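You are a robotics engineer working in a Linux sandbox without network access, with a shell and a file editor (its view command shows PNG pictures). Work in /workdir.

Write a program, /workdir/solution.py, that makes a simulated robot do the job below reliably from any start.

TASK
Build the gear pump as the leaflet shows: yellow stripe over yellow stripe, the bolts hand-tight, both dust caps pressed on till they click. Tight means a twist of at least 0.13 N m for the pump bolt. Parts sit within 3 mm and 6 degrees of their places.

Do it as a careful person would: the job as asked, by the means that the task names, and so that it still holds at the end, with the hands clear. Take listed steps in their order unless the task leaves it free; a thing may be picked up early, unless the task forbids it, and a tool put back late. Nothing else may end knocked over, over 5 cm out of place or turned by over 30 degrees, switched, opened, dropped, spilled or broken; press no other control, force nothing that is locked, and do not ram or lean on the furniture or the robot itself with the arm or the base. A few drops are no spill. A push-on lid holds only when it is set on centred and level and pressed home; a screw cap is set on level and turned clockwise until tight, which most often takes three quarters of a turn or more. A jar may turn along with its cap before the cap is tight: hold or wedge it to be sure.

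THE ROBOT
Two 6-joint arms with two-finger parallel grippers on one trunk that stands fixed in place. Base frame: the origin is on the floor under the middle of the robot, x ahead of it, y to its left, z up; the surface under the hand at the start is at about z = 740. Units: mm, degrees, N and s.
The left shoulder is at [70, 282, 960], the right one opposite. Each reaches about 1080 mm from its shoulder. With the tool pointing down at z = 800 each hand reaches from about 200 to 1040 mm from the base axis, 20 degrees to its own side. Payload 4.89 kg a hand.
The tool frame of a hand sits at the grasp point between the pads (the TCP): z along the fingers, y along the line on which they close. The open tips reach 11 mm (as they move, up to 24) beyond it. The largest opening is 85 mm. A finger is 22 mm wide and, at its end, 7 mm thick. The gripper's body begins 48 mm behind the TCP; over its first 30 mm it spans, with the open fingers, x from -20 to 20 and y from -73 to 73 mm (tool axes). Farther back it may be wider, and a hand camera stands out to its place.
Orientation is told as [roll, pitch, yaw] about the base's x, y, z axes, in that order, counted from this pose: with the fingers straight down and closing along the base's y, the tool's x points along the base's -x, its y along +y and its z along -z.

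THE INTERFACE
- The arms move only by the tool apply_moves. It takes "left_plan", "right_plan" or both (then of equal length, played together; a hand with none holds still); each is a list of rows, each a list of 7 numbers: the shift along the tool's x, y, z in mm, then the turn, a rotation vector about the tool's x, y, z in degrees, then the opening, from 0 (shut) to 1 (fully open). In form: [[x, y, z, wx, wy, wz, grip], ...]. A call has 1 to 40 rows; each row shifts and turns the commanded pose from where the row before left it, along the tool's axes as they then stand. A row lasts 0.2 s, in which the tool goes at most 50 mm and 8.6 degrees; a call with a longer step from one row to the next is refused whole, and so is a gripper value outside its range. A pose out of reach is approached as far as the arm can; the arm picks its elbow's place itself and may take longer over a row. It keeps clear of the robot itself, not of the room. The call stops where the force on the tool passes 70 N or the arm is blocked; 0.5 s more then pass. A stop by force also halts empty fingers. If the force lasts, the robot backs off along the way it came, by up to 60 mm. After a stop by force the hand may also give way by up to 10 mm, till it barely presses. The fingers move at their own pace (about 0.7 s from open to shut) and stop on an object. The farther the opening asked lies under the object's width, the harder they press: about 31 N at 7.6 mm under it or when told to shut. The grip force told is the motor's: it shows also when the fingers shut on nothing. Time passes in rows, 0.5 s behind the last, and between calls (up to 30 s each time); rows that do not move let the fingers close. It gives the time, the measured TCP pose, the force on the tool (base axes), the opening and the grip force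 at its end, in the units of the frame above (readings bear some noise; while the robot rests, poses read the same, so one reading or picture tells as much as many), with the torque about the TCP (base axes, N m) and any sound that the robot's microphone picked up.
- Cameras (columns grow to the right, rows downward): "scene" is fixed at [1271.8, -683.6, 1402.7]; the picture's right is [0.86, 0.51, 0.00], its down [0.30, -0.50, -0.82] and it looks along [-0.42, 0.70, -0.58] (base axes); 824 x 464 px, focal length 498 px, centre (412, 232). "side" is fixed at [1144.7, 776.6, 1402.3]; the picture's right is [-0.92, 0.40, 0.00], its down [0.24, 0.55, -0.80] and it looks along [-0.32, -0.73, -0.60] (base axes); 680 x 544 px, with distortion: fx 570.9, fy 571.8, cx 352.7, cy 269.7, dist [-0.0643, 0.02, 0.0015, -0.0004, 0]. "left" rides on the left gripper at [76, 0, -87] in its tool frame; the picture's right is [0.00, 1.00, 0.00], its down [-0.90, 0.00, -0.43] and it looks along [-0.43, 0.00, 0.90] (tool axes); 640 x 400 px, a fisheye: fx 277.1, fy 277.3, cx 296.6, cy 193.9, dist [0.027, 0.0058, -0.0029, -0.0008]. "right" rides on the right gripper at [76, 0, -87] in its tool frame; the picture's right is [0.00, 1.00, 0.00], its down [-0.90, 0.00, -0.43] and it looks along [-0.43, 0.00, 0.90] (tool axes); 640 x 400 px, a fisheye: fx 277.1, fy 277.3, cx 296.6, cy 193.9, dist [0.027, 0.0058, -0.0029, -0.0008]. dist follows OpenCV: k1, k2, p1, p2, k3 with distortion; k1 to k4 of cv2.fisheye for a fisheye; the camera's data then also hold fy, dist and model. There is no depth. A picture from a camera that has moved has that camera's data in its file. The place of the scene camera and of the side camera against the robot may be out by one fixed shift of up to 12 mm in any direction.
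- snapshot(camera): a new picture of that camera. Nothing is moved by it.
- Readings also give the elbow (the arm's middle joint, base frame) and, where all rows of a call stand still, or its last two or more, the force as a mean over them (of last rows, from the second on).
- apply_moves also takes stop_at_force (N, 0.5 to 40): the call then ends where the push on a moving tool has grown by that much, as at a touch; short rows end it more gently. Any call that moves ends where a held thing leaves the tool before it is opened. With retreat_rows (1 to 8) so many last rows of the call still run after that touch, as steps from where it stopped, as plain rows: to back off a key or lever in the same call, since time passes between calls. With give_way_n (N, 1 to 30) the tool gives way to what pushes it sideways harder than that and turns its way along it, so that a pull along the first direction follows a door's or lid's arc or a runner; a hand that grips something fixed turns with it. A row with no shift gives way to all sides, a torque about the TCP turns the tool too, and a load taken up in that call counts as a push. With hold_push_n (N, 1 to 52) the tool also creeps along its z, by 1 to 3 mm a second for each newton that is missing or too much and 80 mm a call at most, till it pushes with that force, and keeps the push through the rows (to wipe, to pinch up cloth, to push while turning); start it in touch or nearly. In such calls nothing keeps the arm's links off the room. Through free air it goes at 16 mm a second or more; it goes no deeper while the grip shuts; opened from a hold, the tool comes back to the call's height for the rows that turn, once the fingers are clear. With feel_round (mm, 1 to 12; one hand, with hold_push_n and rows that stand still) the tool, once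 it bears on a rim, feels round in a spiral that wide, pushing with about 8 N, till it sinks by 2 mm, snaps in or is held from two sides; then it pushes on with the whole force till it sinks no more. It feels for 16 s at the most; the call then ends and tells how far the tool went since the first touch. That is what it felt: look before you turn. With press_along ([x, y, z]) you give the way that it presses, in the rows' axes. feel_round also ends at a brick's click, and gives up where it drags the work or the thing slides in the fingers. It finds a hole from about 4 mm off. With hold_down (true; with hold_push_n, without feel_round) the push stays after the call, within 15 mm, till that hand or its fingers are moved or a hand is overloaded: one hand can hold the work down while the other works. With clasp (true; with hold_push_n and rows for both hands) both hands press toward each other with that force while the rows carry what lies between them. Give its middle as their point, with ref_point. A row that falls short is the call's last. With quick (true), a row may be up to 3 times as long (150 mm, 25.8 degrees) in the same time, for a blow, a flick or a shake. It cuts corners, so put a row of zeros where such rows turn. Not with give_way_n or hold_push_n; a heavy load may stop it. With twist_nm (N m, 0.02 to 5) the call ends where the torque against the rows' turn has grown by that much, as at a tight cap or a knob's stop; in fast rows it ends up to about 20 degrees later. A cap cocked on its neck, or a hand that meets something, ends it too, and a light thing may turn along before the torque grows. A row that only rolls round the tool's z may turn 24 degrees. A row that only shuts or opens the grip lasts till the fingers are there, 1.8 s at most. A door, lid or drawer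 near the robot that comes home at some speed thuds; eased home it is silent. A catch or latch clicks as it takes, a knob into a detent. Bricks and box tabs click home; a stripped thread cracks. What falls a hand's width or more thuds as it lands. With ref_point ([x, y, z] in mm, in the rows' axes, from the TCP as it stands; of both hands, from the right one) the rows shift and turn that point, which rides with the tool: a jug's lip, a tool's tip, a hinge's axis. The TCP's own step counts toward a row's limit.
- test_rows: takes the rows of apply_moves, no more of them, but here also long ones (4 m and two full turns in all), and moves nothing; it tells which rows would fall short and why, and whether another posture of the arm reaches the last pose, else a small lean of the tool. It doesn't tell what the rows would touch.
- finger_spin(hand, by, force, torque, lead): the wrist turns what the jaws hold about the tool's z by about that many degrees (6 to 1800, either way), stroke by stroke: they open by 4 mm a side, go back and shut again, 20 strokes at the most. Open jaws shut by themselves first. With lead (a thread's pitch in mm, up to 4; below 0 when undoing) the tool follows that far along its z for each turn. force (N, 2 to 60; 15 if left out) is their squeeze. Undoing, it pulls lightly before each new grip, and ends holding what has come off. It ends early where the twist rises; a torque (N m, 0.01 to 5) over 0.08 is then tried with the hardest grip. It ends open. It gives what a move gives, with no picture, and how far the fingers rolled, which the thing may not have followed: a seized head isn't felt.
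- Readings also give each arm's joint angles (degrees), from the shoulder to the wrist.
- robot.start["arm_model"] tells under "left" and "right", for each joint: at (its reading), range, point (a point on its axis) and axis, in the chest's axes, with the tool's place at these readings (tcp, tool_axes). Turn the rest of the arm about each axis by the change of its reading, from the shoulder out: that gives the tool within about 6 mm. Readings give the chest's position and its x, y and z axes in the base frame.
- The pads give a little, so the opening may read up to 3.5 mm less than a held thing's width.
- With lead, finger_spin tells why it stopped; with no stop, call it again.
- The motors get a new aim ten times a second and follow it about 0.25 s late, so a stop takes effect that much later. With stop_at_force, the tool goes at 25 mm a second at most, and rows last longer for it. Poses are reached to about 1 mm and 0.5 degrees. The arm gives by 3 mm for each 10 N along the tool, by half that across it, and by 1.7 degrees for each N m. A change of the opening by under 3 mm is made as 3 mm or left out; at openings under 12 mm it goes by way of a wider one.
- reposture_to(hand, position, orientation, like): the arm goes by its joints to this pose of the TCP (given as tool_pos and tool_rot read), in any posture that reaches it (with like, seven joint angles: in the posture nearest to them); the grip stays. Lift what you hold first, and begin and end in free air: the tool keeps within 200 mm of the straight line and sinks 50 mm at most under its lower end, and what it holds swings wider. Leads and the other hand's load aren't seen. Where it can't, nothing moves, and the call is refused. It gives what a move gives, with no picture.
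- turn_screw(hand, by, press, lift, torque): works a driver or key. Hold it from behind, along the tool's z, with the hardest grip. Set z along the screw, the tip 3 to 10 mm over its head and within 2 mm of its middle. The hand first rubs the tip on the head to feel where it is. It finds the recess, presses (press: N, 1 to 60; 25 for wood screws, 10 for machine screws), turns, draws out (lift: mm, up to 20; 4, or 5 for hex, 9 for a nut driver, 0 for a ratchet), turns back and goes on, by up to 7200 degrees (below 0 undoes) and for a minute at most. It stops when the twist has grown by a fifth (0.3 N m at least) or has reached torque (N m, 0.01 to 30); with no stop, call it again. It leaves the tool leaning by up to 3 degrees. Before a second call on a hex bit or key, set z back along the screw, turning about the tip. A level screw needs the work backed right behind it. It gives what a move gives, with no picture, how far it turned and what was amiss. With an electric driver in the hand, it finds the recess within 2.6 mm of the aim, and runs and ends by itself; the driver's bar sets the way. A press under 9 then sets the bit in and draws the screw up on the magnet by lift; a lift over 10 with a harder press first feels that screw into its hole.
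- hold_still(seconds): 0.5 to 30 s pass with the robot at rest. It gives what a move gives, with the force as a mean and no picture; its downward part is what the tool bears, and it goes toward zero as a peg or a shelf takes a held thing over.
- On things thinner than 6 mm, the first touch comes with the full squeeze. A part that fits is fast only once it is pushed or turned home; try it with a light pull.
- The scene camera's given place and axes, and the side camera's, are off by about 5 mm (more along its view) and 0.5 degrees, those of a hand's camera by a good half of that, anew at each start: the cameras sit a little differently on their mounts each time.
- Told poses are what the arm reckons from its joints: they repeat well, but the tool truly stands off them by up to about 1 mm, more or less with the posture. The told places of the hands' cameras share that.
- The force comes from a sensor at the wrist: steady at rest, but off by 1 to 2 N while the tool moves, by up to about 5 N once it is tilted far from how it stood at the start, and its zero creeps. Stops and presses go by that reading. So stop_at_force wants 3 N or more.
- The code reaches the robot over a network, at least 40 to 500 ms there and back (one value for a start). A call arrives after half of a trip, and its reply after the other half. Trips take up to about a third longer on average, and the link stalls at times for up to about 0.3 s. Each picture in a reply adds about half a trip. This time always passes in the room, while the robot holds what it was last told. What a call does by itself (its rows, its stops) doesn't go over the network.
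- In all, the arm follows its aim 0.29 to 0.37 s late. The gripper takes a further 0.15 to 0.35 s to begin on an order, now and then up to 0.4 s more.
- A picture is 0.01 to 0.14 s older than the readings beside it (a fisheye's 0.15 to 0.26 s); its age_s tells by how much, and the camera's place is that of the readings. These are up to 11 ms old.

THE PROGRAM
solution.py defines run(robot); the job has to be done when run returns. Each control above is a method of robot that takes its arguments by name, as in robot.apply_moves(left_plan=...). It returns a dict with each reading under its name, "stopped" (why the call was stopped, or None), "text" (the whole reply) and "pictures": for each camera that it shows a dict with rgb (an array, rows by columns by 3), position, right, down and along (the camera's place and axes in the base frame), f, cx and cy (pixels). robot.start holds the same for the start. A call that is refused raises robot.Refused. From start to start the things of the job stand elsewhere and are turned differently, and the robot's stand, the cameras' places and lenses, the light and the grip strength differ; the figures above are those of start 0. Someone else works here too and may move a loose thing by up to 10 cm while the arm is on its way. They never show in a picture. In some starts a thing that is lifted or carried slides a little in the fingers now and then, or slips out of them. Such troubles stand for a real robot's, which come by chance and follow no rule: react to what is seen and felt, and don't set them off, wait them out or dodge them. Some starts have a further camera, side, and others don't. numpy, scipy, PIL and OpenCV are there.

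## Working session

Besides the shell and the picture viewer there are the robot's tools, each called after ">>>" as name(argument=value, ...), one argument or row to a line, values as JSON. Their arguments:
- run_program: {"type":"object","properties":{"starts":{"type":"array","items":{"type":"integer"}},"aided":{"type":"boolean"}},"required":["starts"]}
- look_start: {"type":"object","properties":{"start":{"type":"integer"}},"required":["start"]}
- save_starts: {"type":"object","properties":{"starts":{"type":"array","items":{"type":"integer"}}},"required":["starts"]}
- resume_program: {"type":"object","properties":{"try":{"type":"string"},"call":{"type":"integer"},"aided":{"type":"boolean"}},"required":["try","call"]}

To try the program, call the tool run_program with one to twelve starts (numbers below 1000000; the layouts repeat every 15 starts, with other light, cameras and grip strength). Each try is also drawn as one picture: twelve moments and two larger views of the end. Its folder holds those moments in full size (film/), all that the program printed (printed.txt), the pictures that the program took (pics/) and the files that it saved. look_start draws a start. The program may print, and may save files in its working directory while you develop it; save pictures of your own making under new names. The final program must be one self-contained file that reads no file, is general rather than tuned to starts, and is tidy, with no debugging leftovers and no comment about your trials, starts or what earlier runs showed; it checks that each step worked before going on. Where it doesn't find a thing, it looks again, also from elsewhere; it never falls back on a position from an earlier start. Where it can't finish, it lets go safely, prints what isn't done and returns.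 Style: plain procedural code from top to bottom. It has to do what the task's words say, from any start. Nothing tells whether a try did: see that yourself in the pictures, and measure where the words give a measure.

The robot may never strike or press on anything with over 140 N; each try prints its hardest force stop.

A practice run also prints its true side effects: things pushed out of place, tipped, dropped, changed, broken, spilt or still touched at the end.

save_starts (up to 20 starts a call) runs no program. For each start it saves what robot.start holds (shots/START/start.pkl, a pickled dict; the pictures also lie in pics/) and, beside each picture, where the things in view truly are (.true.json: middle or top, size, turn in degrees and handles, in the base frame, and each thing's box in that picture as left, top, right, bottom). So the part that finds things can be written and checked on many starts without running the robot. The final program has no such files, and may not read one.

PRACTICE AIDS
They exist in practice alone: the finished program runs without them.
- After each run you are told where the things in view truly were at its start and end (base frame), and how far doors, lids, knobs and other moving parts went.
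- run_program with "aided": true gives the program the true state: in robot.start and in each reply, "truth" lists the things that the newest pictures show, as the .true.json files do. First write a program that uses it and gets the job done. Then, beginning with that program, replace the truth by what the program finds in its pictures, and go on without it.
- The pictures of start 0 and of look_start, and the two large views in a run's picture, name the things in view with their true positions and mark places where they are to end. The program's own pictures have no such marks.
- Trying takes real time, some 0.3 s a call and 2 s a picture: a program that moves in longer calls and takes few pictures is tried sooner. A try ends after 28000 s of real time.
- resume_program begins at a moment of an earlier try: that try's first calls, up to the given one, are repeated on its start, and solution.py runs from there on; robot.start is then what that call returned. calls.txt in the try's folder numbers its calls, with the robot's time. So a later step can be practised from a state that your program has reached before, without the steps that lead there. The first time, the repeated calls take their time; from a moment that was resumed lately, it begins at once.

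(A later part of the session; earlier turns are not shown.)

View /workdir/view/sc0.png

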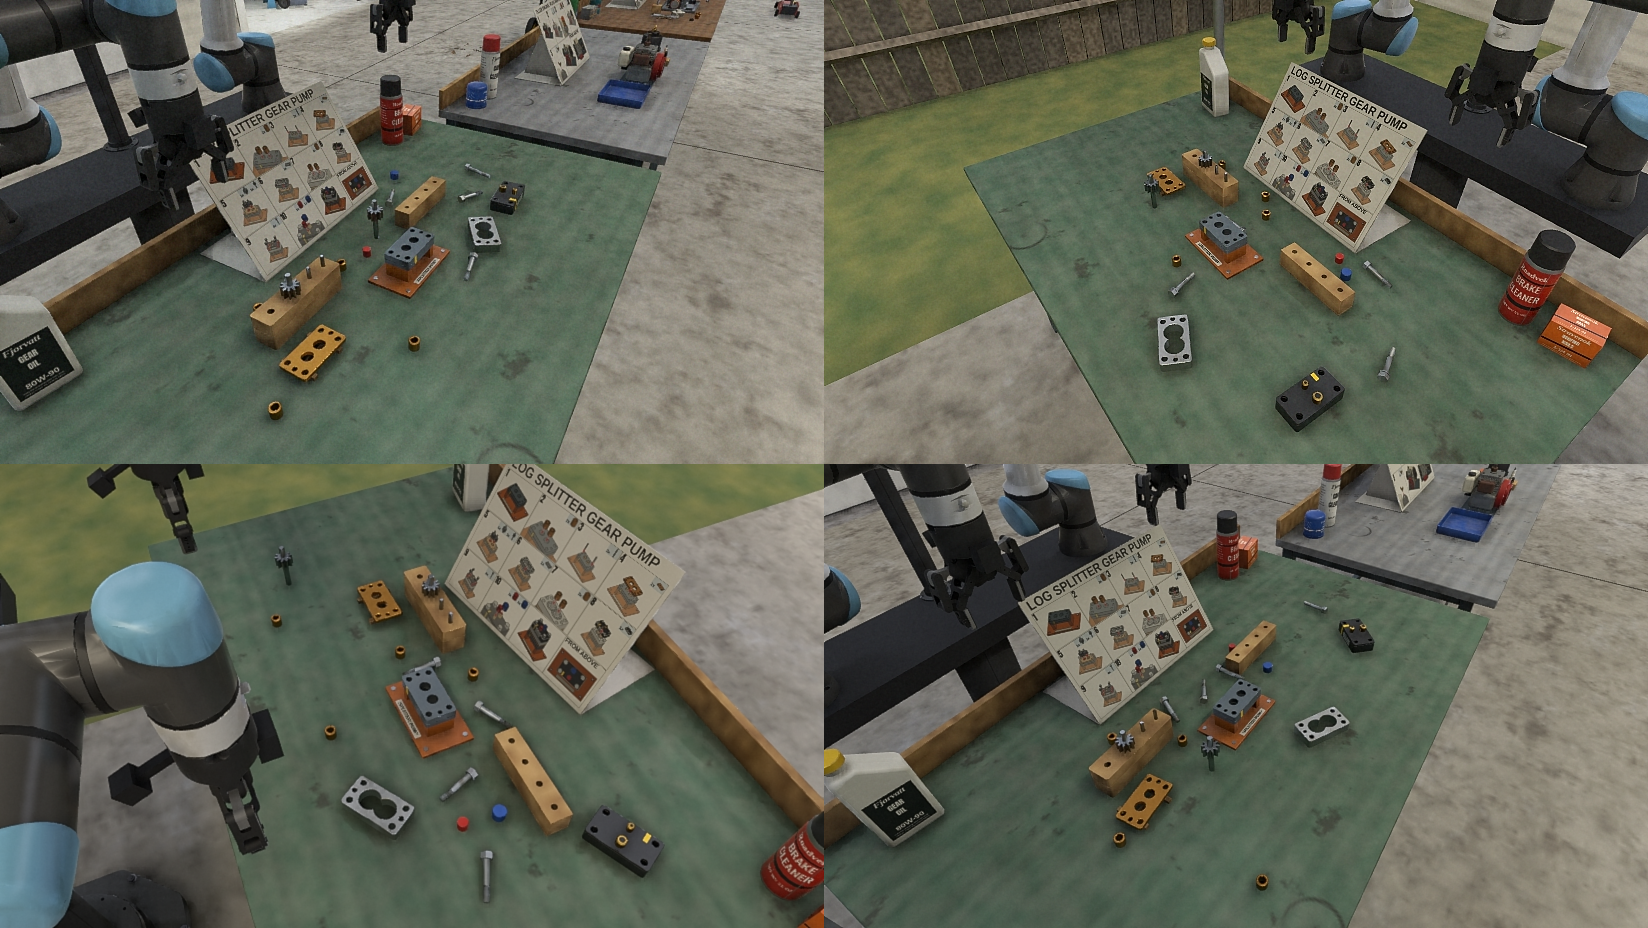

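View /workdir/view/sc4.png

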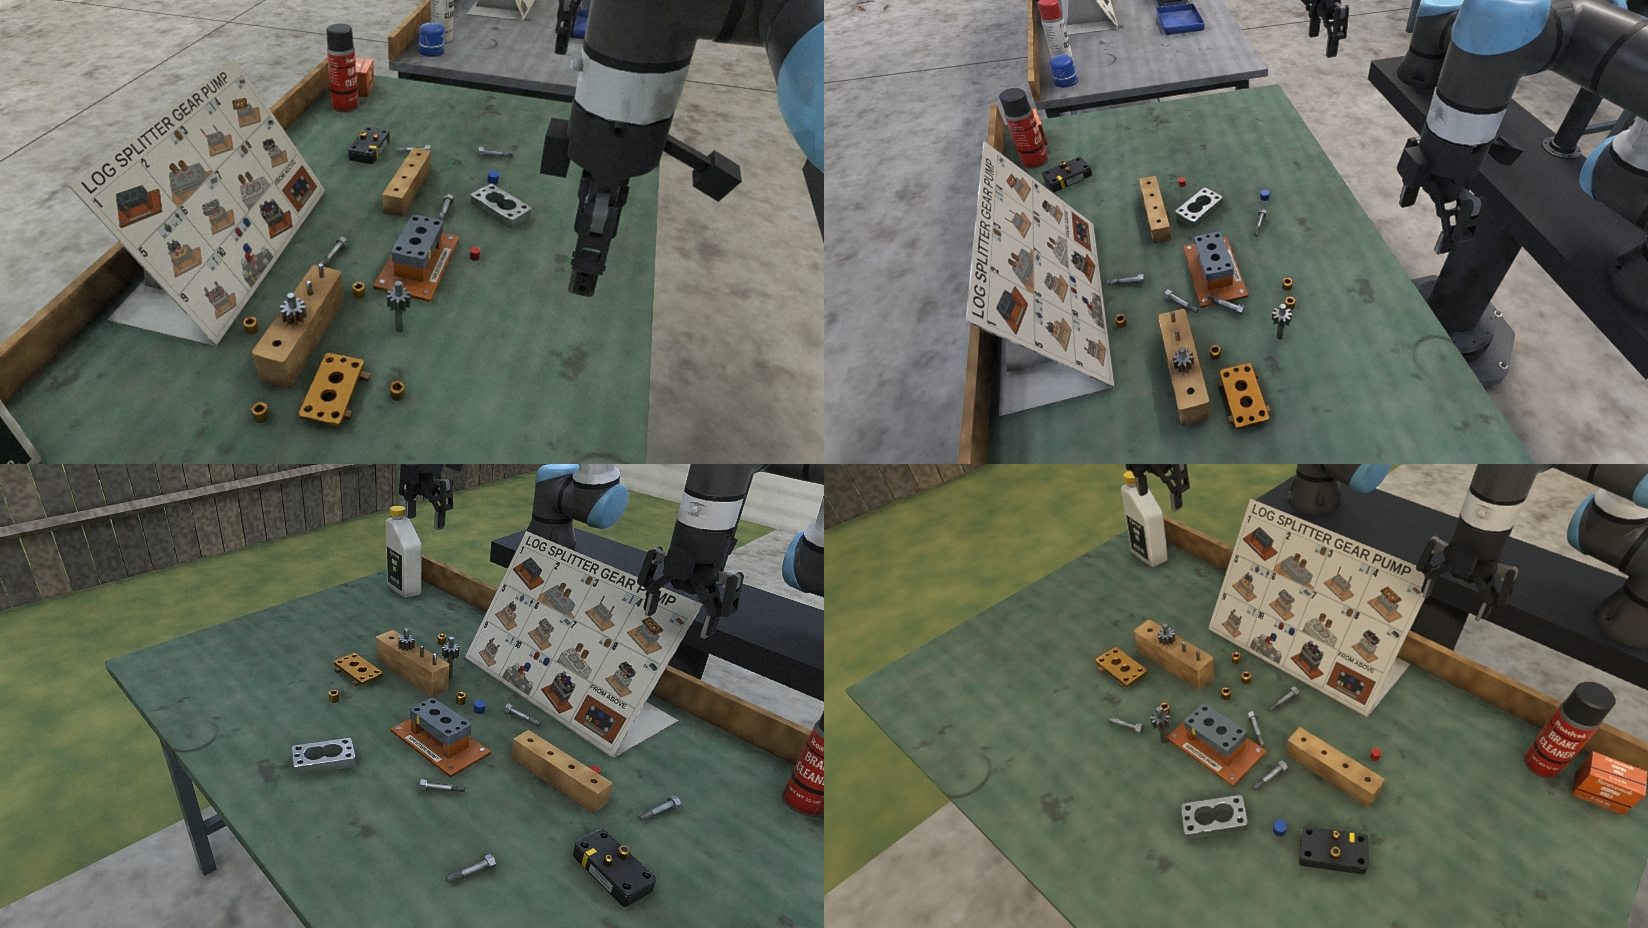

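```bash
cd /workdir; grep -v "fisheye" view/summ.txt | sed -n '115,330p' | cut -c1-105 | sed 's/\[20.0, 20.0, 20.0\]//; s/\.0//g; s/^ *//' 
```

```text
===== 6 L [618.3, 266.1, 1025.1] [0, 0, 0.1] R [620.5, -325.3, 1026.9] [0, 0, 0] chest [0.1, -0
scene (464, 824, 3) [1452.6  646.6 1460.4] 609.5 412 232 None
side (544, 680, 3) [1306.1 -640.3 1467.9] 554.2 352.7 269.7 radial
blue dust cap [732, -24, 749] [23, 23, 18] 123 0 [740, 758] 
bronze bushing [612, -270, 750]  121 0 [740, 760] 
bronze bushing [686, -256, 750]  -173 0 [740, 760] 
bronze bushing [742, -68, 750]  -171 0 [740, 760] 
bronze bushing [935, -238, 750]  -169 0 [740, 760] 
dowel pin [750, -181, 799] [8, 8, 50] 90 0 [774, 824] 
dowel pin [750, -141, 799] [8, 8, 50] 90 0 [774, 824] 
drive gear [698, -149, 790] [36, 34, 100] 71 0 [740, 840] 
gear housing [1053, -93, 751] [108, 58, 22] -27 0 [740, 762] 
idler gear [750, -231, 813] [36, 34, 62] 90 0 [782, 844] 
pump bolt [686, 50, 747] [20, 20, 76] 169 85 [733, 762] 
pump bolt [940, 98, 747] [20, 20, 76] -156 85 [733, 762] 
pump bolt [1025, 253, 747] [20, 20, 76] 53 85 [733, 762] 
pump cover [865, 383, 761] [108, 58, 42] 80 0 [740, 782] 
red dust cap [716, 240, 749] [18, 18, 18] -109 0 [740, 758] 
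wear plate [838, -290, 753] [108, 58, 8] 90 0 [749, 757] 
===== 7 L [540.3, 149.4, 1021.8] [0, 0, 0] R [643.3, -424.1, 1050] [0, 0, 0] chest [-0.1, 0
scene (464, 824, 3) [1296.8  314.9 1577.8] 529.9 412 232 None
side (544, 680, 3) [1077.5 -563.  1638.9] 534.6 352.7 269.7 radial
blue dust cap [925, 100, 749] [23, 23, 18] -111 0 [740, 758] 
bronze bushing [658, -216, 750]  -32 0 [740, 760] 
bronze bushing [691, -162, 750]  4 0 [740, 760] 
bronze bushing [752, -165, 750]  -18 0 [740, 760] 
bronze bushing [863, -234, 750]  175 0 [740, 760] 
dowel pin [750, -281, 799] [8, 8, 50] 90 0 [774, 824] 
dowel pin [750, -241, 799] [8, 8, 50] 90 0 [774, 824] 
drive gear [917, -184, 790] [36, 34, 100] 29 0 [740, 840] 
gear housing [981, 1, 751] [108, 58, 22] 139 0 [740, 762] 
idler gear [750, -331, 813] [36, 34, 62] 90 0 [782, 844] 
pump bolt [689, -66, 747] [20, 20, 76] 57 85 [733, 762] 
pump bolt [782, -60, 747] [20, 20, 76] 124 85 [733, 762] 
pump bolt [938, -268, 747] [20, 20, 76] -5 85 [733, 762] 
pump cover [903, 193, 761] [108, 58, 42] -59 0 [740, 782] 
red dust cap [688, 150, 749] [18, 18, 18] -18 0 [740, 758] 
wear plate [838, -389, 753] [108, 58, 8] 86 0 [749, 757] 
===== 8 L [668.8, 201.7, 1021] [0, 0, 0] R [490.8, -271.4, 1068.6] [0, 0, 0] chest [-0, -
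scene (464, 824, 3) [1156.8 -818.2 1873.6] 637.4 412 232 None
side (544, 680, 3) [1125.7  498.6 1610.9] 542 352.7 269.7 radial
blue dust cap [879, 49, 749] [23, 23, 18] 152 0 [740, 758] 
bronze bushing [604, -339, 750]  -23 0 [740, 760] 
bronze bushing [689, -204, 750]  -35 0 [740, 760] 
bronze bushing [791, -154, 750]  46 0 [740, 760] 
bronze bushing [1005, -158, 750]  -70 0 [740, 760] 
dowel pin [750, -281, 799] [8, 8, 50] 90 0 [774, 824] 
dowel pin [750, -241, 799] [8, 8, 50] 90 0 [774, 824] 
drive gear [894, -250, 790] [36, 34, 100] -96 0 [740, 840] 
gear housing [1008, -71, 751] [108, 58, 22] 153 0 [740, 762] 
idler gear [750, -331, 813] [36, 34, 62] 90 0 [782, 844] 
pump bolt [705, 30, 747] [20, 20, 76] 152 85 [733, 762] 
pump bolt [768, -102, 747] [20, 20, 76] -95 85 [733, 762] 
pump bolt [877, 104, 747] [20, 20, 76] 60 85 [733, 762] 
pump cover [806, 302, 761] [108, 58, 42] 132 0 [740, 782] 
red dust cap [719, 214, 749] [18, 18, 18] -154 0 [740, 758] 
wear plate [838, -390, 753] [108, 58, 8] 90 0 [749, 757] 
===== 9 L [586.1, 368.1, 1039.6] [0, 0, 0] R [562.6, -218.6, 1018.6] [0, 0, 0] chest [0.2, -0
scene (464, 824, 3) [1315.7  818.  1818.7] 621.4 412 232 None
side (544, 680, 3) [1455.6 -640.3 1819.4] 698.6 352.7 269.7 radial
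blue dust cap [699, 167, 749] [23, 23, 18] 44 0 [740, 758] 
bronze bushing [599, -189, 750]  -130 0 [740, 760] 
bronze bushing [844, -91, 750]  -172 0 [740, 760] 
bronze bushing [908, -103, 750]  59 0 [740, 760] 
bronze bushing [983, -18, 750]  48 0 [740, 760] 
dowel pin [750, -131, 799] [8, 8, 50] 90 0 [774, 824] 
dowel pin [750, -91, 799] [8, 8, 50] 90 0 [774, 824] 
drive gear [851, -337, 790] [36, 34, 100] 85 0 [740, 840] 
gear housing [986, 205, 751] [108, 58, 22] 129 0 [740, 762] 
idler gear [750, -181, 813] [36, 34, 62] 90 0 [782, 844] 
pump bolt [681, 354, 747] [20, 20, 76] 122 85 [733, 762] 
pump bolt [878, 350, 747] [20, 20, 76] 96 85 [733, 762] 
pump bolt [994, 418, 747] [20, 20, 76] 51 85 [733, 762] 
pump cover [868, 247, 761] [108, 58, 42] -80 0 [740, 782] 
red dust cap [707, 255, 749] [18, 18, 18] 23 0 [740, 758] 
wear plate [836, -232, 753] [108, 58, 8] 94 0 [749, 757] 
===== 10 L [653.7, 289.9, 1035.1] [0, 0, -0.1] R [535.7, -164.1, 1111.1] [0.1, -0.1, 0] chest [-0
scene (464, 824, 3) [ 444.2 -738.8 1525.3] 637.4 412 232 None
side (544, 680, 3) [ 636.9  846.6 1524.3] 559.3 352.7 269.7 radial
blue dust cap [982, 82, 749] [23, 23, 18] -76 0 [740, 758] 
bronze bushing [587, 274, 750]  -6 0 [740, 760] 
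bronze bushing [646, 171, 750]  153 0 [740, 760] 
bronze bushing [844, 269, 750]  71 0 [740, 760] 
bronze bushing [964, 185, 750]  91 0 [740, 760] 
dowel pin [950, 241, 799] [8, 8, 50] -90 0 [774, 824] 
dowel pin [950, 281, 799] [8, 8, 50] -90 0 [774, 824] 
drive gear [744, 237, 790] [36, 34, 100] -23 0 [740, 840] 
gear housing [651, -37, 751] [108, 58, 22] 53 0 [740, 762] 
idler gear [950, 331, 813] [36, 34, 62] -90 0 [782, 844] 
pump bolt [894, -244, 747] [20, 20, 76] 40 85 [733, 762] 
pump bolt [1015, -122, 747] [20, 20, 76] 96 85 [733, 762] 
pump bolt [1017, -361, 747] [20, 20, 76] -73 85 [733, 762] 
pump cover [775, -218, 761] [108, 58, 42] -36 0 [740, 782] 
red dust cap [802, -108, 749] [18, 18, 18] 0 0 [740, 758] 
wear plate [862, 390, 753] [108, 58, 8] -90 0 [749, 757] 
===== 11 L [518.8, 212.6, 1066.6] [0, 0, 0] R [650.1, -246.5, 1025.5] [0, 0, 0] chest [-0.1, 
scene (464, 824, 3) [1157.4 -508.  1554. ] 474.5 412 232 None
side (544, 680, 3) [1287.3  550.4 1553.8] 502.1 352.7 269.7 radial
blue dust cap [833, 158, 749] [23, 23, 18] -52 0 [740, 758] 
bronze bushing [665, -67, 750]  13 0 [740, 760] 
bronze bushing [770, -17, 750]  -22 0 [740, 760] 
bronze bushing [905, -125, 750]  75 0 [740, 760] 
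bronze bushing [1035, -103, 750]  11 0 [740, 760] 
dowel pin [750, -181, 799] [8, 8, 50] 90 0 [774, 824] 
dowel pin [750, -141, 799] [8, 8, 50] 90 0 [774, 824] 
drive gear [845, -155, 790] [36, 34, 100] 92 0 [740, 840] 
gear housing [969, 223, 751] [108, 58, 22] 80 0 [740, 762] 
idler gear [750, -231, 813] [36, 34, 62] 90 0 [782, 844] 
pump bolt [686, 219, 747] [20, 20, 76] 175 85 [733, 762] 
pump bolt [727, 190, 747] [20, 20, 76] 136 85 [733, 762] 
pump bolt [996, 442, 747] [20, 20, 76] 115 85 [733, 762] 
pump cover [1032, 42, 761] [108, 58, 42] 93 0 [740, 782] 
red dust cap [896, 271, 749] [18, 18, 18] -100 0 [740, 758] 
wear plate [835, -294, 753] [108, 58, 8] 90 0 [749, 757] 
===== 12 L [523.9, 199.8, 1081.4] [0, 0, 0] R [525.1, -196.4, 1055.6] [0, 0, 0] chest [0, 0
scene (464, 824, 3) [1363.6 -872.9 1592.9] 637.4 412 232 None
side (544, 680, 3) [1187.9  468.9 1570.6] 487 352.7 269.7 radial
blue dust cap [769, 48, 749] [23, 23, 18] -141 0 [740, 758] 
bronze bushing [728, -366, 750]  -90 0 [740, 760] 
bronze bushing [857, -157, 750]  113 0 [740, 760] 
bronze bushing [983, -103, 750]  -145 0 [740, 760] 
bronze bushing [991, 40, 750]  -176 0 [740, 760] 
dowel pin [750, -181, 799] [8, 8, 50] 90 0 [774, 824] 
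dowel pin [750, -141, 799] [8, 8, 50] 90 0 [774, 824] 
drive gear [748, -65, 790] [36, 34, 100] 69 0 [740, 840] 
gear housing [908, 124, 751] [108, 58, 22] -179 0 [740, 762] 
idler gear [750, -231, 813] [36, 34, 62] 90 0 [782, 844] 
pump bolt [701, 182, 747] [20, 20, 76] 154 85 [733, 762] 
pump bolt [721, 19, 747] [20, 20, 76] 156 85 [733, 762] 
pump bolt [737, 317, 747] [20, 20, 76] -147 85 [733, 762] 
pump cover [1002, 324, 761] [108, 58, 42] 88 0 [740, 782] 
red dust cap [886, 198, 749] [18, 18, 18] 91 0 [740, 758] 
wear plate [839, -285, 753] [108, 58, 8] 84 0 [749, 757] 
===== 13 L [647.9, 277.7, 1010.9] [0, 0, 0] R [584.6, -259.1, 1021.3] [0, 0.1, 0] chest [-0.1, 
scene (464, 824, 3) [ 671.8  869.5 1436.4] 512.4 412 232 None
side (544, 680, 3) [ 474.4 -775.7 1436.6] 644.9 352.7 269.7 radial
blue dust cap [735, 1, 749] [23, 23, 18] 97 0 [740, 758] 
bronze bushing [706, 128, 750]  -166 0 [740, 760] 
bronze bushing [753, 212, 750]  160 0 [740, 760] 
bronze bushing [774, 321, 750]  -161 0 [740, 760] 
bronze bushing [810, 244, 750]  -59 0 [740, 760] 
dowel pin [950, 241, 799] [8, 8, 50] -90 0 [774, 824] 
dowel pin [950, 281, 799] [8, 8, 50] -90 0 [774, 824] 
drive gear [626, 166, 790] [36, 34, 100] 102 0 [740, 840] 
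gear housing [663, 5, 751] [108, 58, 22] 95 0 [740, 762] 
idler gear [950, 331, 813] [36, 34, 62] -90 0 [782, 844] 
pump bolt [822, -127, 747] [20, 20, 76] -55 85 [733, 762] 
pump bolt [829, -50, 747] [20, 20, 76] -97 85 [733, 762] 
pump bolt [864, -381, 747] [20, 20, 76] -77 85 [733, 762] 
pump cover [1025, -333, 761] [108, 58, 42] -94 0 [740, 782] 
red dust cap [759, -364, 749] [18, 18, 18] -133 0 [740, 758] 
wear plate [864, 398, 753] [108, 58, 8] -93 0 [749, 757] 
===== 14 L [632, 280.8, 1026.2] [0, 0, 0] R [523.3, -201.1, 1009.5] [0, 0, 0] chest [0.1, -
scene (464, 824, 3) [1202.1  538.7 1567.9] 506.7 412 232 None
side (544, 680, 3) [1198.9 -490.3 1567.8] 552.6 352.7 269.7 radial
blue dust cap [823, 239, 749] [23, 23, 18] 74 0 [740, 758] 
bronze bushing [722, 186, 750]  81 0 [740, 760] 
bronze bushing [871, -196, 750]  132 0 [740, 760] 
bronze bushing [940, -194, 750]  92 0 [740, 760] 
bronze bushing [1045, -240, 750]  49 0 [740, 760] 
dowel pin [750, -181, 799] [8, 8, 50] 90 0 [774, 824] 
dowel pin [750, -141, 799] [8, 8, 50] 90 0 [774, 824] 
drive gear [746, -33, 790] [36, 34, 100] 177 0 [740, 840] 
gear housing [941, 151, 751] [108, 58, 22] -51 0 [740, 762] 
idler gear [750, -231, 813] [36, 34, 62] 90 0 [782, 844] 
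pump bolt [684, 54, 747] [20, 20, 76] -135 85 [733, 762] 
pump bolt [691, 355, 747] [20, 20, 76] -48 85 [733, 762] 
pump bolt [1007, 28, 747] [20, 20, 76] 82 85 [733, 762] 
pump cover [995, 290, 761] [108, 58, 42] -68 0 [740, 782] 
red dust cap [699, 129, 749] [18, 18, 18] -31 0 [740, 758] 
wear plate [838, -290, 753] [108, 58, 8] 90 0 [749, 757] 
```

```bash
cd /workdir; python3 -c "
import cv2,numpy as np
a=cv2.imread('shots/2/pics/000_scene.png');b=cv2.imread('shots/2/pics/000_side.png')
c=cv2.imread('shots/2/pics/000_left.png');d=cv2.imread('shots/2/pics/000_right.png')
o=np.zeros((944,1504,3),np.uint8)
o[:464,:824]=a;o[:544,824:]=b;o[544:,:640]=c;o[544:,640:1280]=d
cv2.imwrite('view/a.png',o)
"
```

```text
(no output)
```

View /workdir/view/a.png

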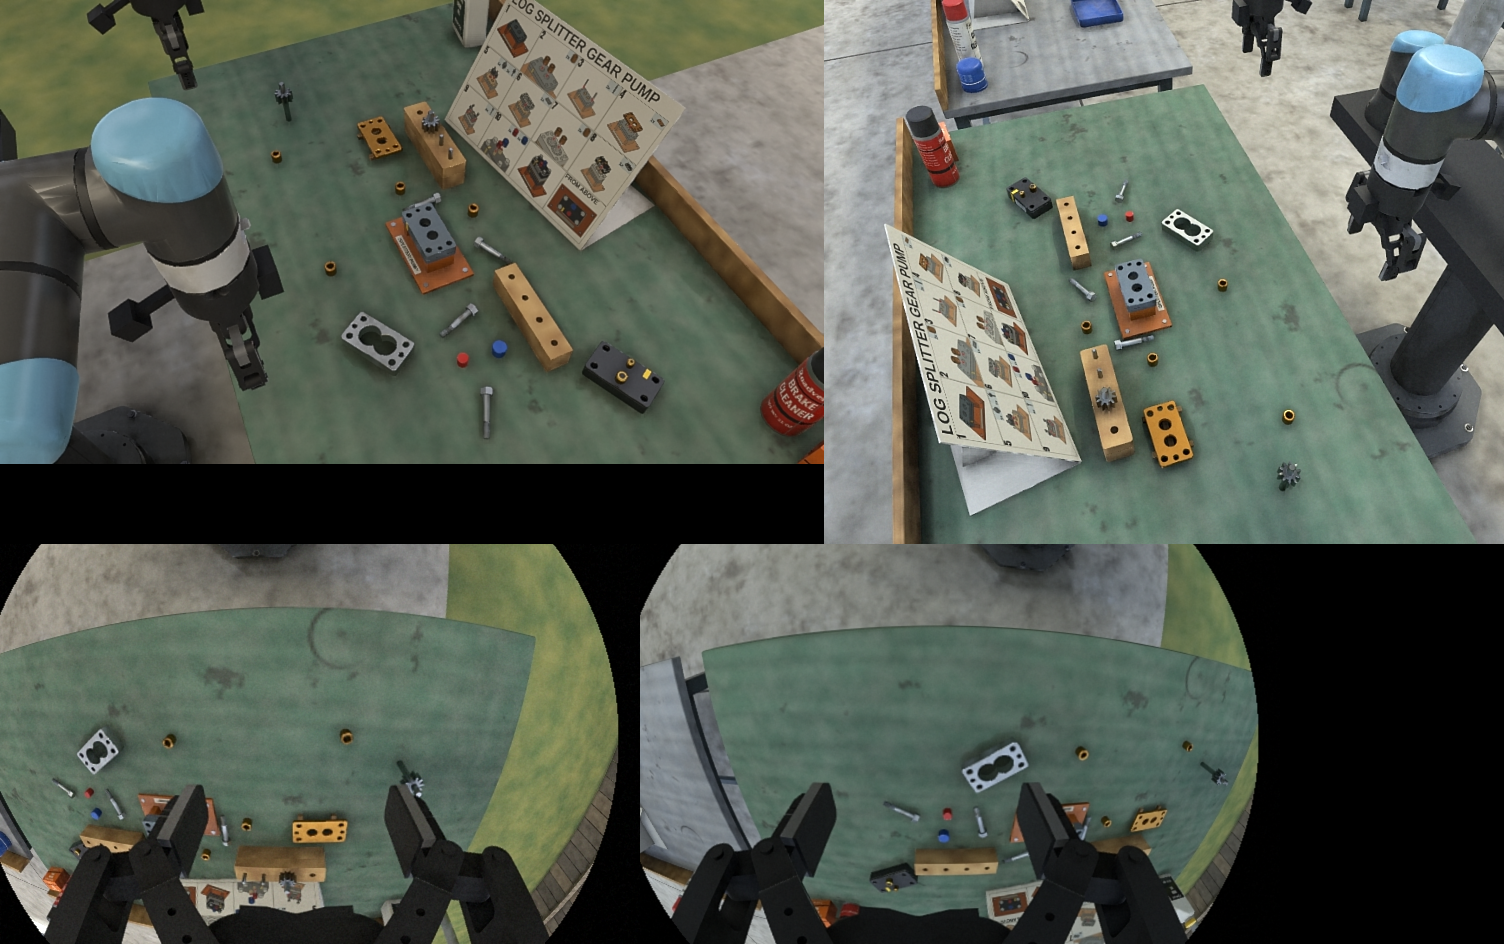

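```bash
cd /workdir; cat > tools/geo.py <<'E'
import numpy as np, cv2, json, pickle
from scipy.spatial.transform import Rotation as Rot
def load(path):
    c=json.load(open(path.replace('.png','.json')))
    c={k:(np.array(v,float) if isinstance(v,list) else v) for k,v in c.items()}
    c['rgb']=cv2.imread(path)[:,:,::-1].copy()
    return c
def axes(c): return np.array([c['right'],c['down'],c['along']])
def project(c,P):
    P=np.asarray(P,float); q=(P-c['position'])@axes(c).T
    f,fy=c['f'],c.get('fy',c['f']); m=c.get('model')
    if m=='fisheye':
        r=np.hypot(q[...,0],q[...,1])+1e-12; th=np.arctan2(r,q[...,2]); k=c['dist']; t2=th*th
        d=th*(1+t2*(k[0]+t2*(k[1]+t2*(k[2]+t2*k[3]))))/r
        x,y=q[...,0]*d,q[...,1]*d
    else:
        x,y=q[...,0]/q[...,2],q[...,1]/q[...,2]
        if m=='radial':
            k1,k2,p1,p2,k3=c['dist']; r2=x*x+y*y; s=1+r2*(k1+r2*(k2+r2*k3))
            x,y=x*s+2*p1*x*y+p2*(r2+2*x*x), y*s+p1*(r2+2*y*y)+2*p2*x*y
    return np.stack([c['cx']+f*x,c['cy']+fy*y],-1)
def ray(c,uv):
    uv=np.asarray(uv,float); x=(uv[...,0]-c['cx'])/c['f']; y=(uv[...,1]-c['cy'])/c.get('fy',c['f']); m=c.get('model')
    if m=='fisheye':
        d=np.hypot(x,y)+1e-12; th=d.copy(); k=c['dist']
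        for _ in range(12):
            t2=th*th; th=d/(1+t2*(k[0]+t2*(k[1]+t2*(k[2]+t2*k[3]))))
        q=np.stack([x/d*np.sin(th),y/d*np.sin(th),np.cos(th)],-1)
    else:
        if m=='radial':
            k1,k2,p1,p2,k3=c['dist']; x0,y0=x,y
            for _ in range(12):
                r2=x*x+y*y; s=1+r2*(k1+r2*(k2+r2*k3))
                x,y=(x0-2*p1*x*y-p2*(r2+2*x*x))/s,(y0-p1*(r2+2*y*y)-2*p2*x*y)/s
        q=np.stack([x,y,np.ones_like(x)],-1); q/=np.linalg.norm(q,axis=-1,keepdims=True)
    return q@axes(c)
def onplane(c,uv,z):
    d=ray(c,uv); return c['position']+d*((z-c['position'][2])/d[...,2])[...,None]
def tri(obs):
    A=np.zeros((3,3));b=np.zeros(3)
    for c,uv in obs:
        d=ray(c,uv); M=np.eye(3)-np.outer(d,d); A+=M; b+=M@c['position']
    return np.linalg.solve(A,b)
def ortho(c,x0,x1,y0,y1,z,res):
    xs=np.arange(x0,x1,res); ys=np.arange(y0,y1,res)
    X,Y=np.meshgrid(xs,ys,indexing='ij'); uv=project(c,np.stack([X,Y,np.full_like(X,z)],-1)).astype(np.float32)
    return cv2.remap(c['rgb'],uv[...,0],uv[...,1],cv2.INTER_CUBIC)
E
cd tools; python3 -c "
from geo import *
a=load('../shots/2/pics/000_scene.png');b=load('../shots/2/pics/000_side.png')
print(tri([(a,(445,119)),(b,(257,461))]),tri([(a,(580,249)),(b,(189,289))]),tri([(a,(686,104)),(b,(61,225))]))
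print(tri([(a,(430,231)),(b,(314,283))]))
"
```

```text
[1009.94396766  190.14828185  740.39271203] [1081.01028383 -217.80142105  736.75238963] [1231.76956283 -191.42234062 1007.53676173]
[ 831.18697175 -108.64583263  793.5993596 ]
```

```bash
cd /workdir; cat > tools/lib0.py <<'E'
import numpy as np, cv2, pickle, time
from scipy.spatial.transform import Rotation as Rot
R0=np.diag([-1.,1.,-1.])
S={}
def rpy(r,p,y): return Rot.from_euler('xyz',[r,p,y],degrees=True).as_matrix()@R0
def pose(h): return np.array(S['r'][h+'_tool_pos'],float), rpy(*S['r'][h+'_tool_rot'])
def keep(r):
    if 'left_tool_pos' in r: S['r']=r
    return r
def rows_to(p0,Ra,p1,Rb,g,step=40,turn=8):
    rv=Rot.from_matrix(Ra.T@Rb).as_rotvec(); d=p1-p0
    n=int(max(1,np.ceil(np.linalg.norm(d)/step),np.ceil(np.degrees(np.linalg.norm(rv))/turn)))
    out=[]
    for i in range(n):
        Ri=Ra@Rot.from_rotvec(rv*i/n).as_matrix()
        out.append([*map(float,Ri.T@d/n),*map(float,np.degrees(rv)/n),float(g)])
    return out
def go(h,p,R=None,g=None,step=40,turn=8,**kw):
    p0,Ra=pose(h); R=Ra if R is None else R
    if g is None: g=S[h+'g']
    S[h+'g']=g
    rows=rows_to(p0,Ra,np.array(p,float),R,g,step,turn)
    for i in range(0,len(rows),40):
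        r=keep(S['robot'].apply_moves(**{h+'_plan':rows[i:i+40]},**kw))
        if r['stopped']: print('stopped',r['stopped']); break
    return r
def begin(robot):
    S['robot']=robot; S['r']=robot.start
    for h in('left','right'): S[h+'g']=1.0
def show(h,tag=''):
    r=S['r']; print(tag,'t',r['t'],h,r[h+'_tool_pos'],r[h+'_tool_rot'],'F',r[h+'_wrist_force'],'M',r[h+'_moment'],'w',r[h+'_width'],r[h+'_gripper_force'],r['stopped'])
CAM=np.array([76.,0,-87.]); 
def cam_pose(target,along,dist,right=None):
    a=np.array(along,float); a/=np.linalg.norm(a)
    r=np.array([0,1.,0]) if right is None else np.array(right,float); r=r-a*(r@a); r/=np.linalg.norm(r)
    d=np.cross(a,r)
    Ct=np.array([[0,1,0],[-.9030,0,-.4297],[-.4297,0,.9030]]).T
    R=np.array([r,d,a]).T@Ct.T
    return np.array(target)-a*dist-R@CAM, R
E
cat > /tmp/main.py <<'E'
def run(robot):
    begin(robot)
    bl=np.array([1010,190,740.]); br=np.array([1081,-218,740.]); v=np.array([151,26,268.])
    u=br-bl; n=np.cross(u,v); n/=np.linalg.norm(n)
    if n[0]>0: n=-n
    h='left'
    first=True
    for fu,fv,d in [(.5,.5,300)]+[(a,b,165) for b in (.78,.52,.26) for a in (.125,.375,.625,.875)]:
        al=-n if fv>.3 else -n+np.array([0,0,-.35])
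        p,R=cam_pose(bl+fu*u+fv*v,al,d,right=-u)
        r=go(h,p,R)
        if first: print(r['text']); print(r.keys(), r['pictures'].keys())
        show(h)
        r=robot.snapshot(camera=h)
        if first: print(r['text']); print(r.keys(), r['pictures'].keys())
        first=False
E
cat tools/lib0.py /tmp/main.py > solution.py
```

```text
(no output)
```

>>> run_program(
  starts=[2],
  aided=true,
)

```text
start 2: the program ran to its end; ended at 18 s after 26 calls; force stops 0; side effects: none; picture: runs/002_start2/film.png
truly, at the start (base frame, mm): bronze bushing middle [662.0, -75.0, 750.0], turned 160.0 degrees; bronze bushing middle [952.0, -58.0, 750.0], turned -50.0 degrees; bronze bushing middle [653.0, 231.0, 750.0], turned -148.0 degrees; bronze bushing middle [848.0, 49.0, 750.0], turned -133.0 degrees; dowel pin middle [950.0, 81.0, 799.0], turned -90.0 degrees; dowel pin middle [950.0, 41.0, 799.0], turned -90.0 degrees; drive gear middle [710.0, 338.0, 790.0], turned 172.0 degrees; idler gear middle [950.0, 131.0, 813.0], turned -90.0 degrees; wear plate middle [863.0, 196.0, 753.0], turned -89.0 degrees; gear housing middle [684.0, -244.0, 751.0], turned 122.0 degrees; pump cover middle [1009.0, -453.0, 761.0], turned 117.0 degrees; blue dust cap middle [859.0, -333.0, 749.0], turned -137.0 degrees; red dust cap middle [797.0, -326.0, 749.0], turned 92.0 degrees; pump bolt middle [871.0, -1.0, 747.0], turned 91.0 degrees; pump bolt middle [821.0, -260.0, 747.0], turned -94.0 degrees; pump bolt middle [791.0, -418.0, 747.0], turned 174.0 degrees
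truly, at the end (base frame, mm): bronze bushing middle [662.0, -75.0, 750.0], turned 160.0 degrees; bronze bushing middle [952.0, -58.0, 750.0], turned -50.0 degrees; bronze bushing middle [653.0, 231.0, 750.0], turned -148.0 degrees; bronze bushing middle [848.0, 49.0, 750.0], turned -133.0 degrees; dowel pin middle [950.0, 81.0, 799.0], turned -90.0 degrees; dowel pin middle [950.0, 41.0, 799.0], turned -90.0 degrees; drive gear middle [710.0, 338.0, 790.0], turned 172.0 degrees; idler gear middle [950.0, 131.0, 813.0], turned -90.0 degrees; wear plate middle [863.0, 196.0, 753.0], turned -89.0 degrees; gear housing middle [684.0, -244.0, 751.0], turned 122.0 degrees; pump cover middle [1009.0, -453.0, 761.0], turned 117.0 degrees; blue dust cap middle [859.0, -333.0, 749.0], turned -137.0 degrees; red dust cap middle [797.0, -326.0, 749.0], turned 92.0 degrees; pump bolt middle [871.0, -1.0, 747.0], turned 91.0 degrees; pump bolt middle [821.0, -260.0, 747.0], turned -94.0 degrees; pump bolt middle [791.0, -418.0, 747.0], turned 174.0 degrees
ulder); short by 21.0 mm and 1.0 degrees)
right_tool_pos: [508.6, -354.7, 1080.9]
right_tool_rot: [0.0, 0.0, 0.0]
right_wrist_force: [0.5, 0.7, -0.3]
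right_moment: [-0.1, 0.07, 0.0]
right_width: 85.1
right_gripper_force: 0.0
right_joint angles: [-8.9, -7.4, 0.0, 106.0, 98.6, 90.0, -8.9]
right_elbow: [7.0, -405.1, 1381.0]
left joints allow a turn about the tool's z of: [200.0, -140.0]
chest position: [0.1, 0.0, 960.1]
chest axes: [[1.0, 0.0, 0.0], [0.0, 1.0, 0.0], [0.0, 0.0, 1.0]]
dict_keys(['stopped', 'text', 't', 'left_tool_pos', 'left_tool_rot', 'left_wrist_force', 'left_moment', 'left_width', 'left_gripper_force', 'left_joint angles', 'left_elbow', 'left hand out of reach, approached as far as the arm can', 'right_tool_pos', 'right_tool_rot', 'right_wrist_force', 'right_moment', 'right_width', 'right_gripper_force', 'right_joint angles', 'right_elbow', "left joints allow a turn about the tool's z of", 'chest position', 'chest axes', 'truth', 'pictures']) dict_keys([])
 t 3.4 left [955.5, -18.1, 997.8] [0.1, -33.5, 9.5] F [0.2, -0.2, 0.5] M [0.0, 0.07, 0.02] w 85.1 0.1 None
taken
dict_keys(['stopped', 'text', 'taken', 'truth', 'pictures']) dict_keys(['left'])
 t 4.3 left [965.6, -2.8, 997.7] [-0.2, -33.9, 9.7] F [0.3, -0.8, 0.1] M [0.07, 0.05, 0.06] w 85.1 0.1 None
 t 5.4 left [967.4, -1.3, 997.6] [-0.3, -34.0, 9.7] F [0.0, -1.1, 0.3] M [0.09, 0.04, 0.07] w 85.1 0.1 None
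 t 6.4 left [968.5, -0.5, 997.8] [-0.4, -34.1, 9.7] F [-0.2, -0.6, 0.3] M [0.06, 0.01, 0.04] w 85.1 0.2 None
 t 7.4 left [968.9, -1.7, 996.7] [-0.4, -34.1, 9.2] F [-0.1, -0.7, 0.4] M [0.06, 0.04, 0.03] w 85.1 0.0 None
 t 9.6 left [1014.8, 73.2, 965.0] [-0.6, -34.6, 10.0] F [0.3, -0.4, 0.6] M [0.02, 0.08, 0.02] w 85.1 0.1 None
 t 11.5 left [1015.2, 74.1, 964.2] [-0.6, -34.6, 10.0] F [0.1, -0.7, 0.7] M [0.06, 0.07, 0.05] w 85.1 0.0 None
 t 12.5 left [1015.5, 72.9, 963.1] [-0.7, -34.8, 10.0] F [0.7, -0.2, 0.5] M [0.01, 0.13, 0.02] w 85.1 0.0 None
 t 13.5 left [1015.6, 71.5, 962.9] [-0.8, -34.9, 10.0] F [0.6, -0.4, 0.4] M [0.03, 0.11, 0.04] w 85.1 0.1 None
 t 14.7 left [1017.5, 84.4, 947.0] [-0.8, -33.0, 10.0] F [0.6, -0.9, 0.4] M [0.07, 0.1, 0.06] w 85.1 0.0 None
 t 15.7 left [1017.4, 83.6, 946.3] [-0.8, -33.1, 10.0] F [0.1, -0.3, 0.4] M [0.02, 0.05, 0.02] w 85.1 0.1 None
 t 16.6 left [1016.8, 82.8, 945.2] [-0.8, -33.1, 10.0] F [0.3, -0.4, 0.4] M [0.04, 0.08, 0.02] w 85.1 0.1 None
 t 17.6 left [1017.5, 81.1, 944.1] [-0.8, -33.1, 10.0] F [0.7, -0.6, 0.3] M [0.05, 0.13, 0.05] w 85.1 0.0 None
```

```bash
cd /workdir; ls runs/002_start2 runs/002_start2/* | head -50; head -c 1500 runs/002_start2/printed.txt; cat runs/002_start2/calls.txt | head -5 | cut -c1-400; python3 -c "
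import pickle,numpy as np
for s in range(15):
    st=pickle.load(open(f'shots/{s}/start.pkl','rb'))
    for h in ('left','right'):
        m=st['arm_model'][h]; P=np.array(m['point']);A=np.array(m['axis'])
        n=A[1]; b=P[0]
        pl=lambda p:(p-b)-n*((p-b)@n)
        print(s,h,P[0],[round((P[i]-b)@n,1) for i in (1,3,4,5,6)],round(np.linalg.norm(pl(P[3])),1),round(np.linalg.norm(pl(P[4])-pl(P[3])),1),np.round(P[6]-P[5],1),round(np.linalg.norm(m['tcp']-P[6]),1))
    if s==2:break
"
```

```text
runs/002_start2/calls.txt
runs/002_start2/film.png
runs/002_start2/printed.txt
runs/002_start2/solution.py

runs/002_start2:
calls.txt
film
film.png
pics
printed.txt
solution.py

runs/002_start2/film:
00_0s.png
01_0s.png
02_5s.png
03_5s.png
04_5s.png
05_12s.png
06_12s.png
07_17s.png
08_17s.png
09_17s.png
10_18s.png
11_18s.png

runs/002_start2/pics:
000_left.json
000_left.png
000_right.json
000_right.png
000_scene.json
000_scene.png
000_side.json
000_side.png
002_left.json
002_left.png
004_left.json
004_left.png
007_left.json
007_left.png
009_left.json
009_left.png
011_left.json
011_left.png
013_left.json
013_left.png
016_left.json
016_left.png
t: 3.4
left_tool_pos: [955.5, -18.1, 997.8]
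left_tool_rot: [0.1, -33.5, 9.5]
left_wrist_force: [0.2, -0.2, 0.5]
left_moment: [0.0, 0.07, 0.02]
left_width: 85.1
left_gripper_force: 0.1
left_joint angles: [22.5, 76.0, 0.0, 1.2, 106.4, 107.1, 27.5]
left_elbow: [437.9, 256.1, 1063.0]
left hand out of reach, approached as far as the arm can: row 12 (row 12: joint 3 at its end (1 is at the shoulder); short by 21.0 mm and 1.0 degrees)
right_tool_pos: [508.6, -354.7, 1080.9]
right_tool_rot: [0.0, 0.0, 0.0]
right_wrist_force: [0.5, 0.7, -0.3]
right_moment: [-0.1, 0.07, 0.0]
right_width: 85.1
right_gripper_force: 0.0
right_joint angles: [-8.9, -7.4, 0.0, 106.0, 98.6, 90.0, -8.9]
right_elbow: [7.0, -405.1, 1381.0]
left joints allow a turn about the tool's z of: [200.0, -140.0]
chest position: [0.1, 0.0, 960.1]
chest axes: [[1.0, 0.0, 0.0], [0.0, 1.0, 0.0], [0.0, 0.0, 1.0]]
dict_keys(['stopped', 'text', 't', 'left_tool_pos', 'left_tool_rot', 'left_wrist_force', 'left_moment', 'left_width', 'left_gripper_force', 'left_joint angles', 'left_elbow', 'left hand out of reach, approached as far as the arm can', 'right_tool_pos', 'right_tool_rot', 'right_wrist_force', 'right_moment', 'right_width', 'right_gripper_force', 'right_joint angles', 'right_elbow', "left joints allow a turn about the tool's z of", 'chest position', 'chest axes', 'truth', 'pictures']) dict_keys([])
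 t 3.4 left [955.5, -18.1, 997.8] [0.1, -33.5, 9.5] F [0.2, -0.2, 0.5] M [0.0, 0.07, 0.02] w 85.1 0.1 None
taken
dict_keys([1 3.4 s apply_moves
2 3.4 s snapshot
3 4.3 s apply_moves
4 4.4 s snapshot
5 5.4 s apply_moves
0 left [ 60. 420.   0.] [np.float64(-138.0), np.float64(-7.0), np.float64(-7.0), np.float64(-134.0), np.float64(-134.0)] 425.0 392.1 [ 99.8   7.2 -99.9] 142.0
0 right [  60. -420.    0.] [np.float64(138.0), np.float64(7.0), np.float64(7.0), np.float64(134.0), np.float64(134.0)] 425.0 392.1 [  99.9   -1.3 -100.1] 142.0
1 left [ 60. 420.   0.] [np.float64(-138.0), np.float64(-7.0), np.float64(-7.0), np.float64(-134.0), np.float64(-134.1)] 425.0 392.0 [ 99.9   6.1 -99.9] 142.1
1 right [  60. -420.    0.] [np.float64(138.0), np.float64(7.0), np.float64(6.9), np.float64(134.0), np.float64(134.0)] 425.0 392.0 [  96.7   25.7 -100. ] 142.0
2 left [ 60. 420.   0.] [np.float64(-138.0), np.float64(-7.0), np.float64(-7.0), np.float64(-133.9), np.float64(-134.0)] 425.0 392.0 [  96.5  -26.5 -100. ] 142.0
2 right [  60. -420.    0.] [np.float64(138.1), np.float64(7.0), np.float64(7.0), np.float64(134.0), np.float64(134.0)] 425.0 392.0 [  98.7  -15.4 -100. ] 142.1
```

View /workdir/runs/002_start2/film.png

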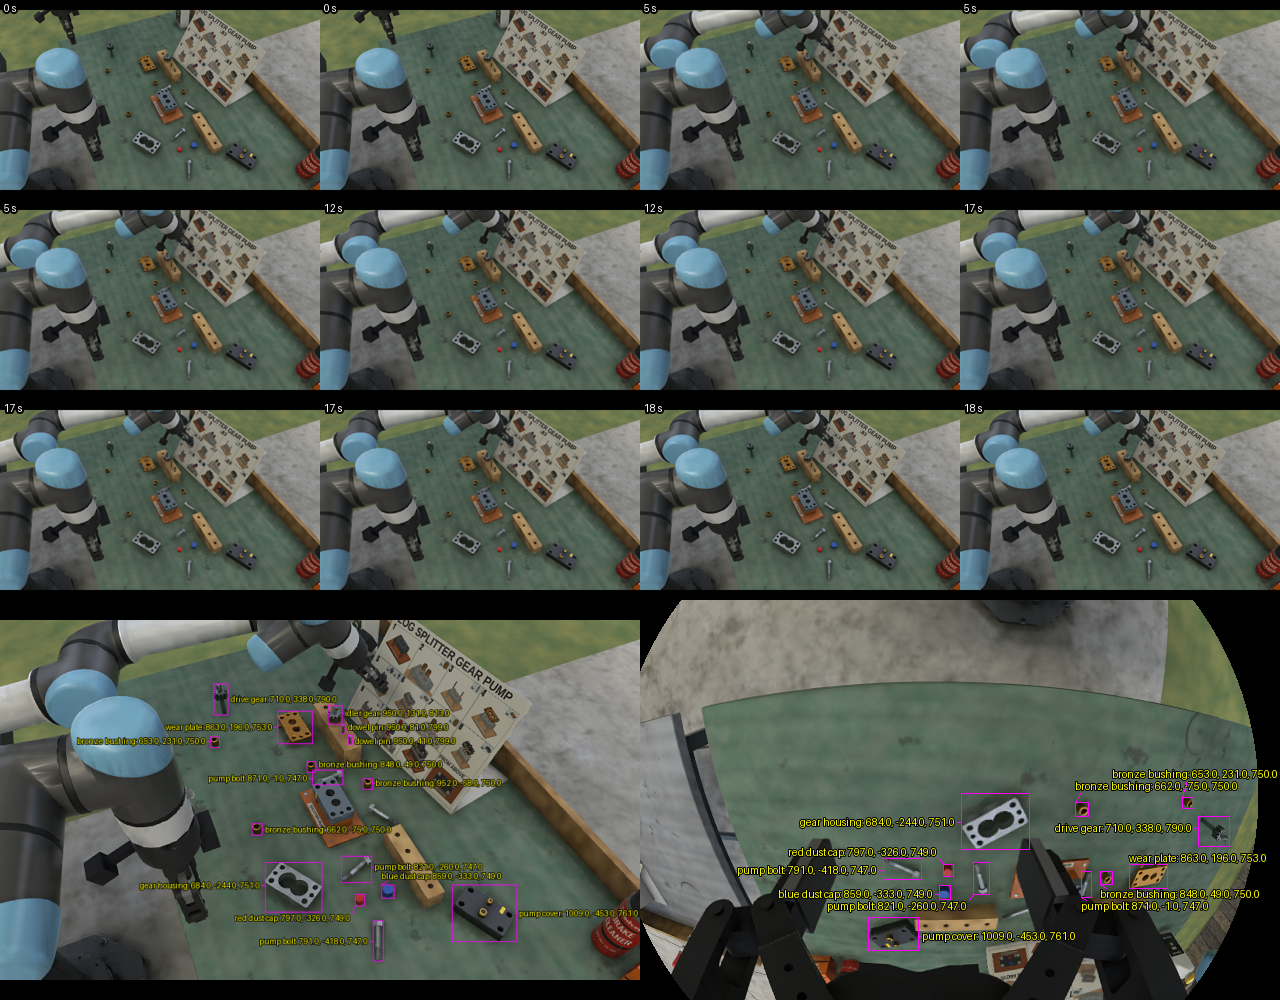

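```bash
cd /workdir; ls runs/002_start2/pics/*left.png | tr '\n' ' '; python3 -c "
import cv2,glob
f=sorted(glob.glob('runs/002_start2/pics/*left.png'))
cv2.imwrite('view/a.png',cv2.resize(cv2.imread(f[7]),None,fx=2.3,fy=2.3,interpolation=cv2.INTER_CUBIC))"
```

```text
runs/002_start2/pics/000_left.png runs/002_start2/pics/002_left.png runs/002_start2/pics/004_left.png runs/002_start2/pics/007_left.png runs/002_start2/pics/009_left.png runs/002_start2/pics/011_left.png runs/002_start2/pics/013_left.png runs/002_start2/pics/016_left.png runs/002_start2/pics/018_left.png runs/002_start2/pics/020_left.png runs/002_start2/pics/022_left.png runs/002_start2/pics/024_left.png runs/002_start2/pics/027_left.png runs/002_start2/pics/029_left.png 
```

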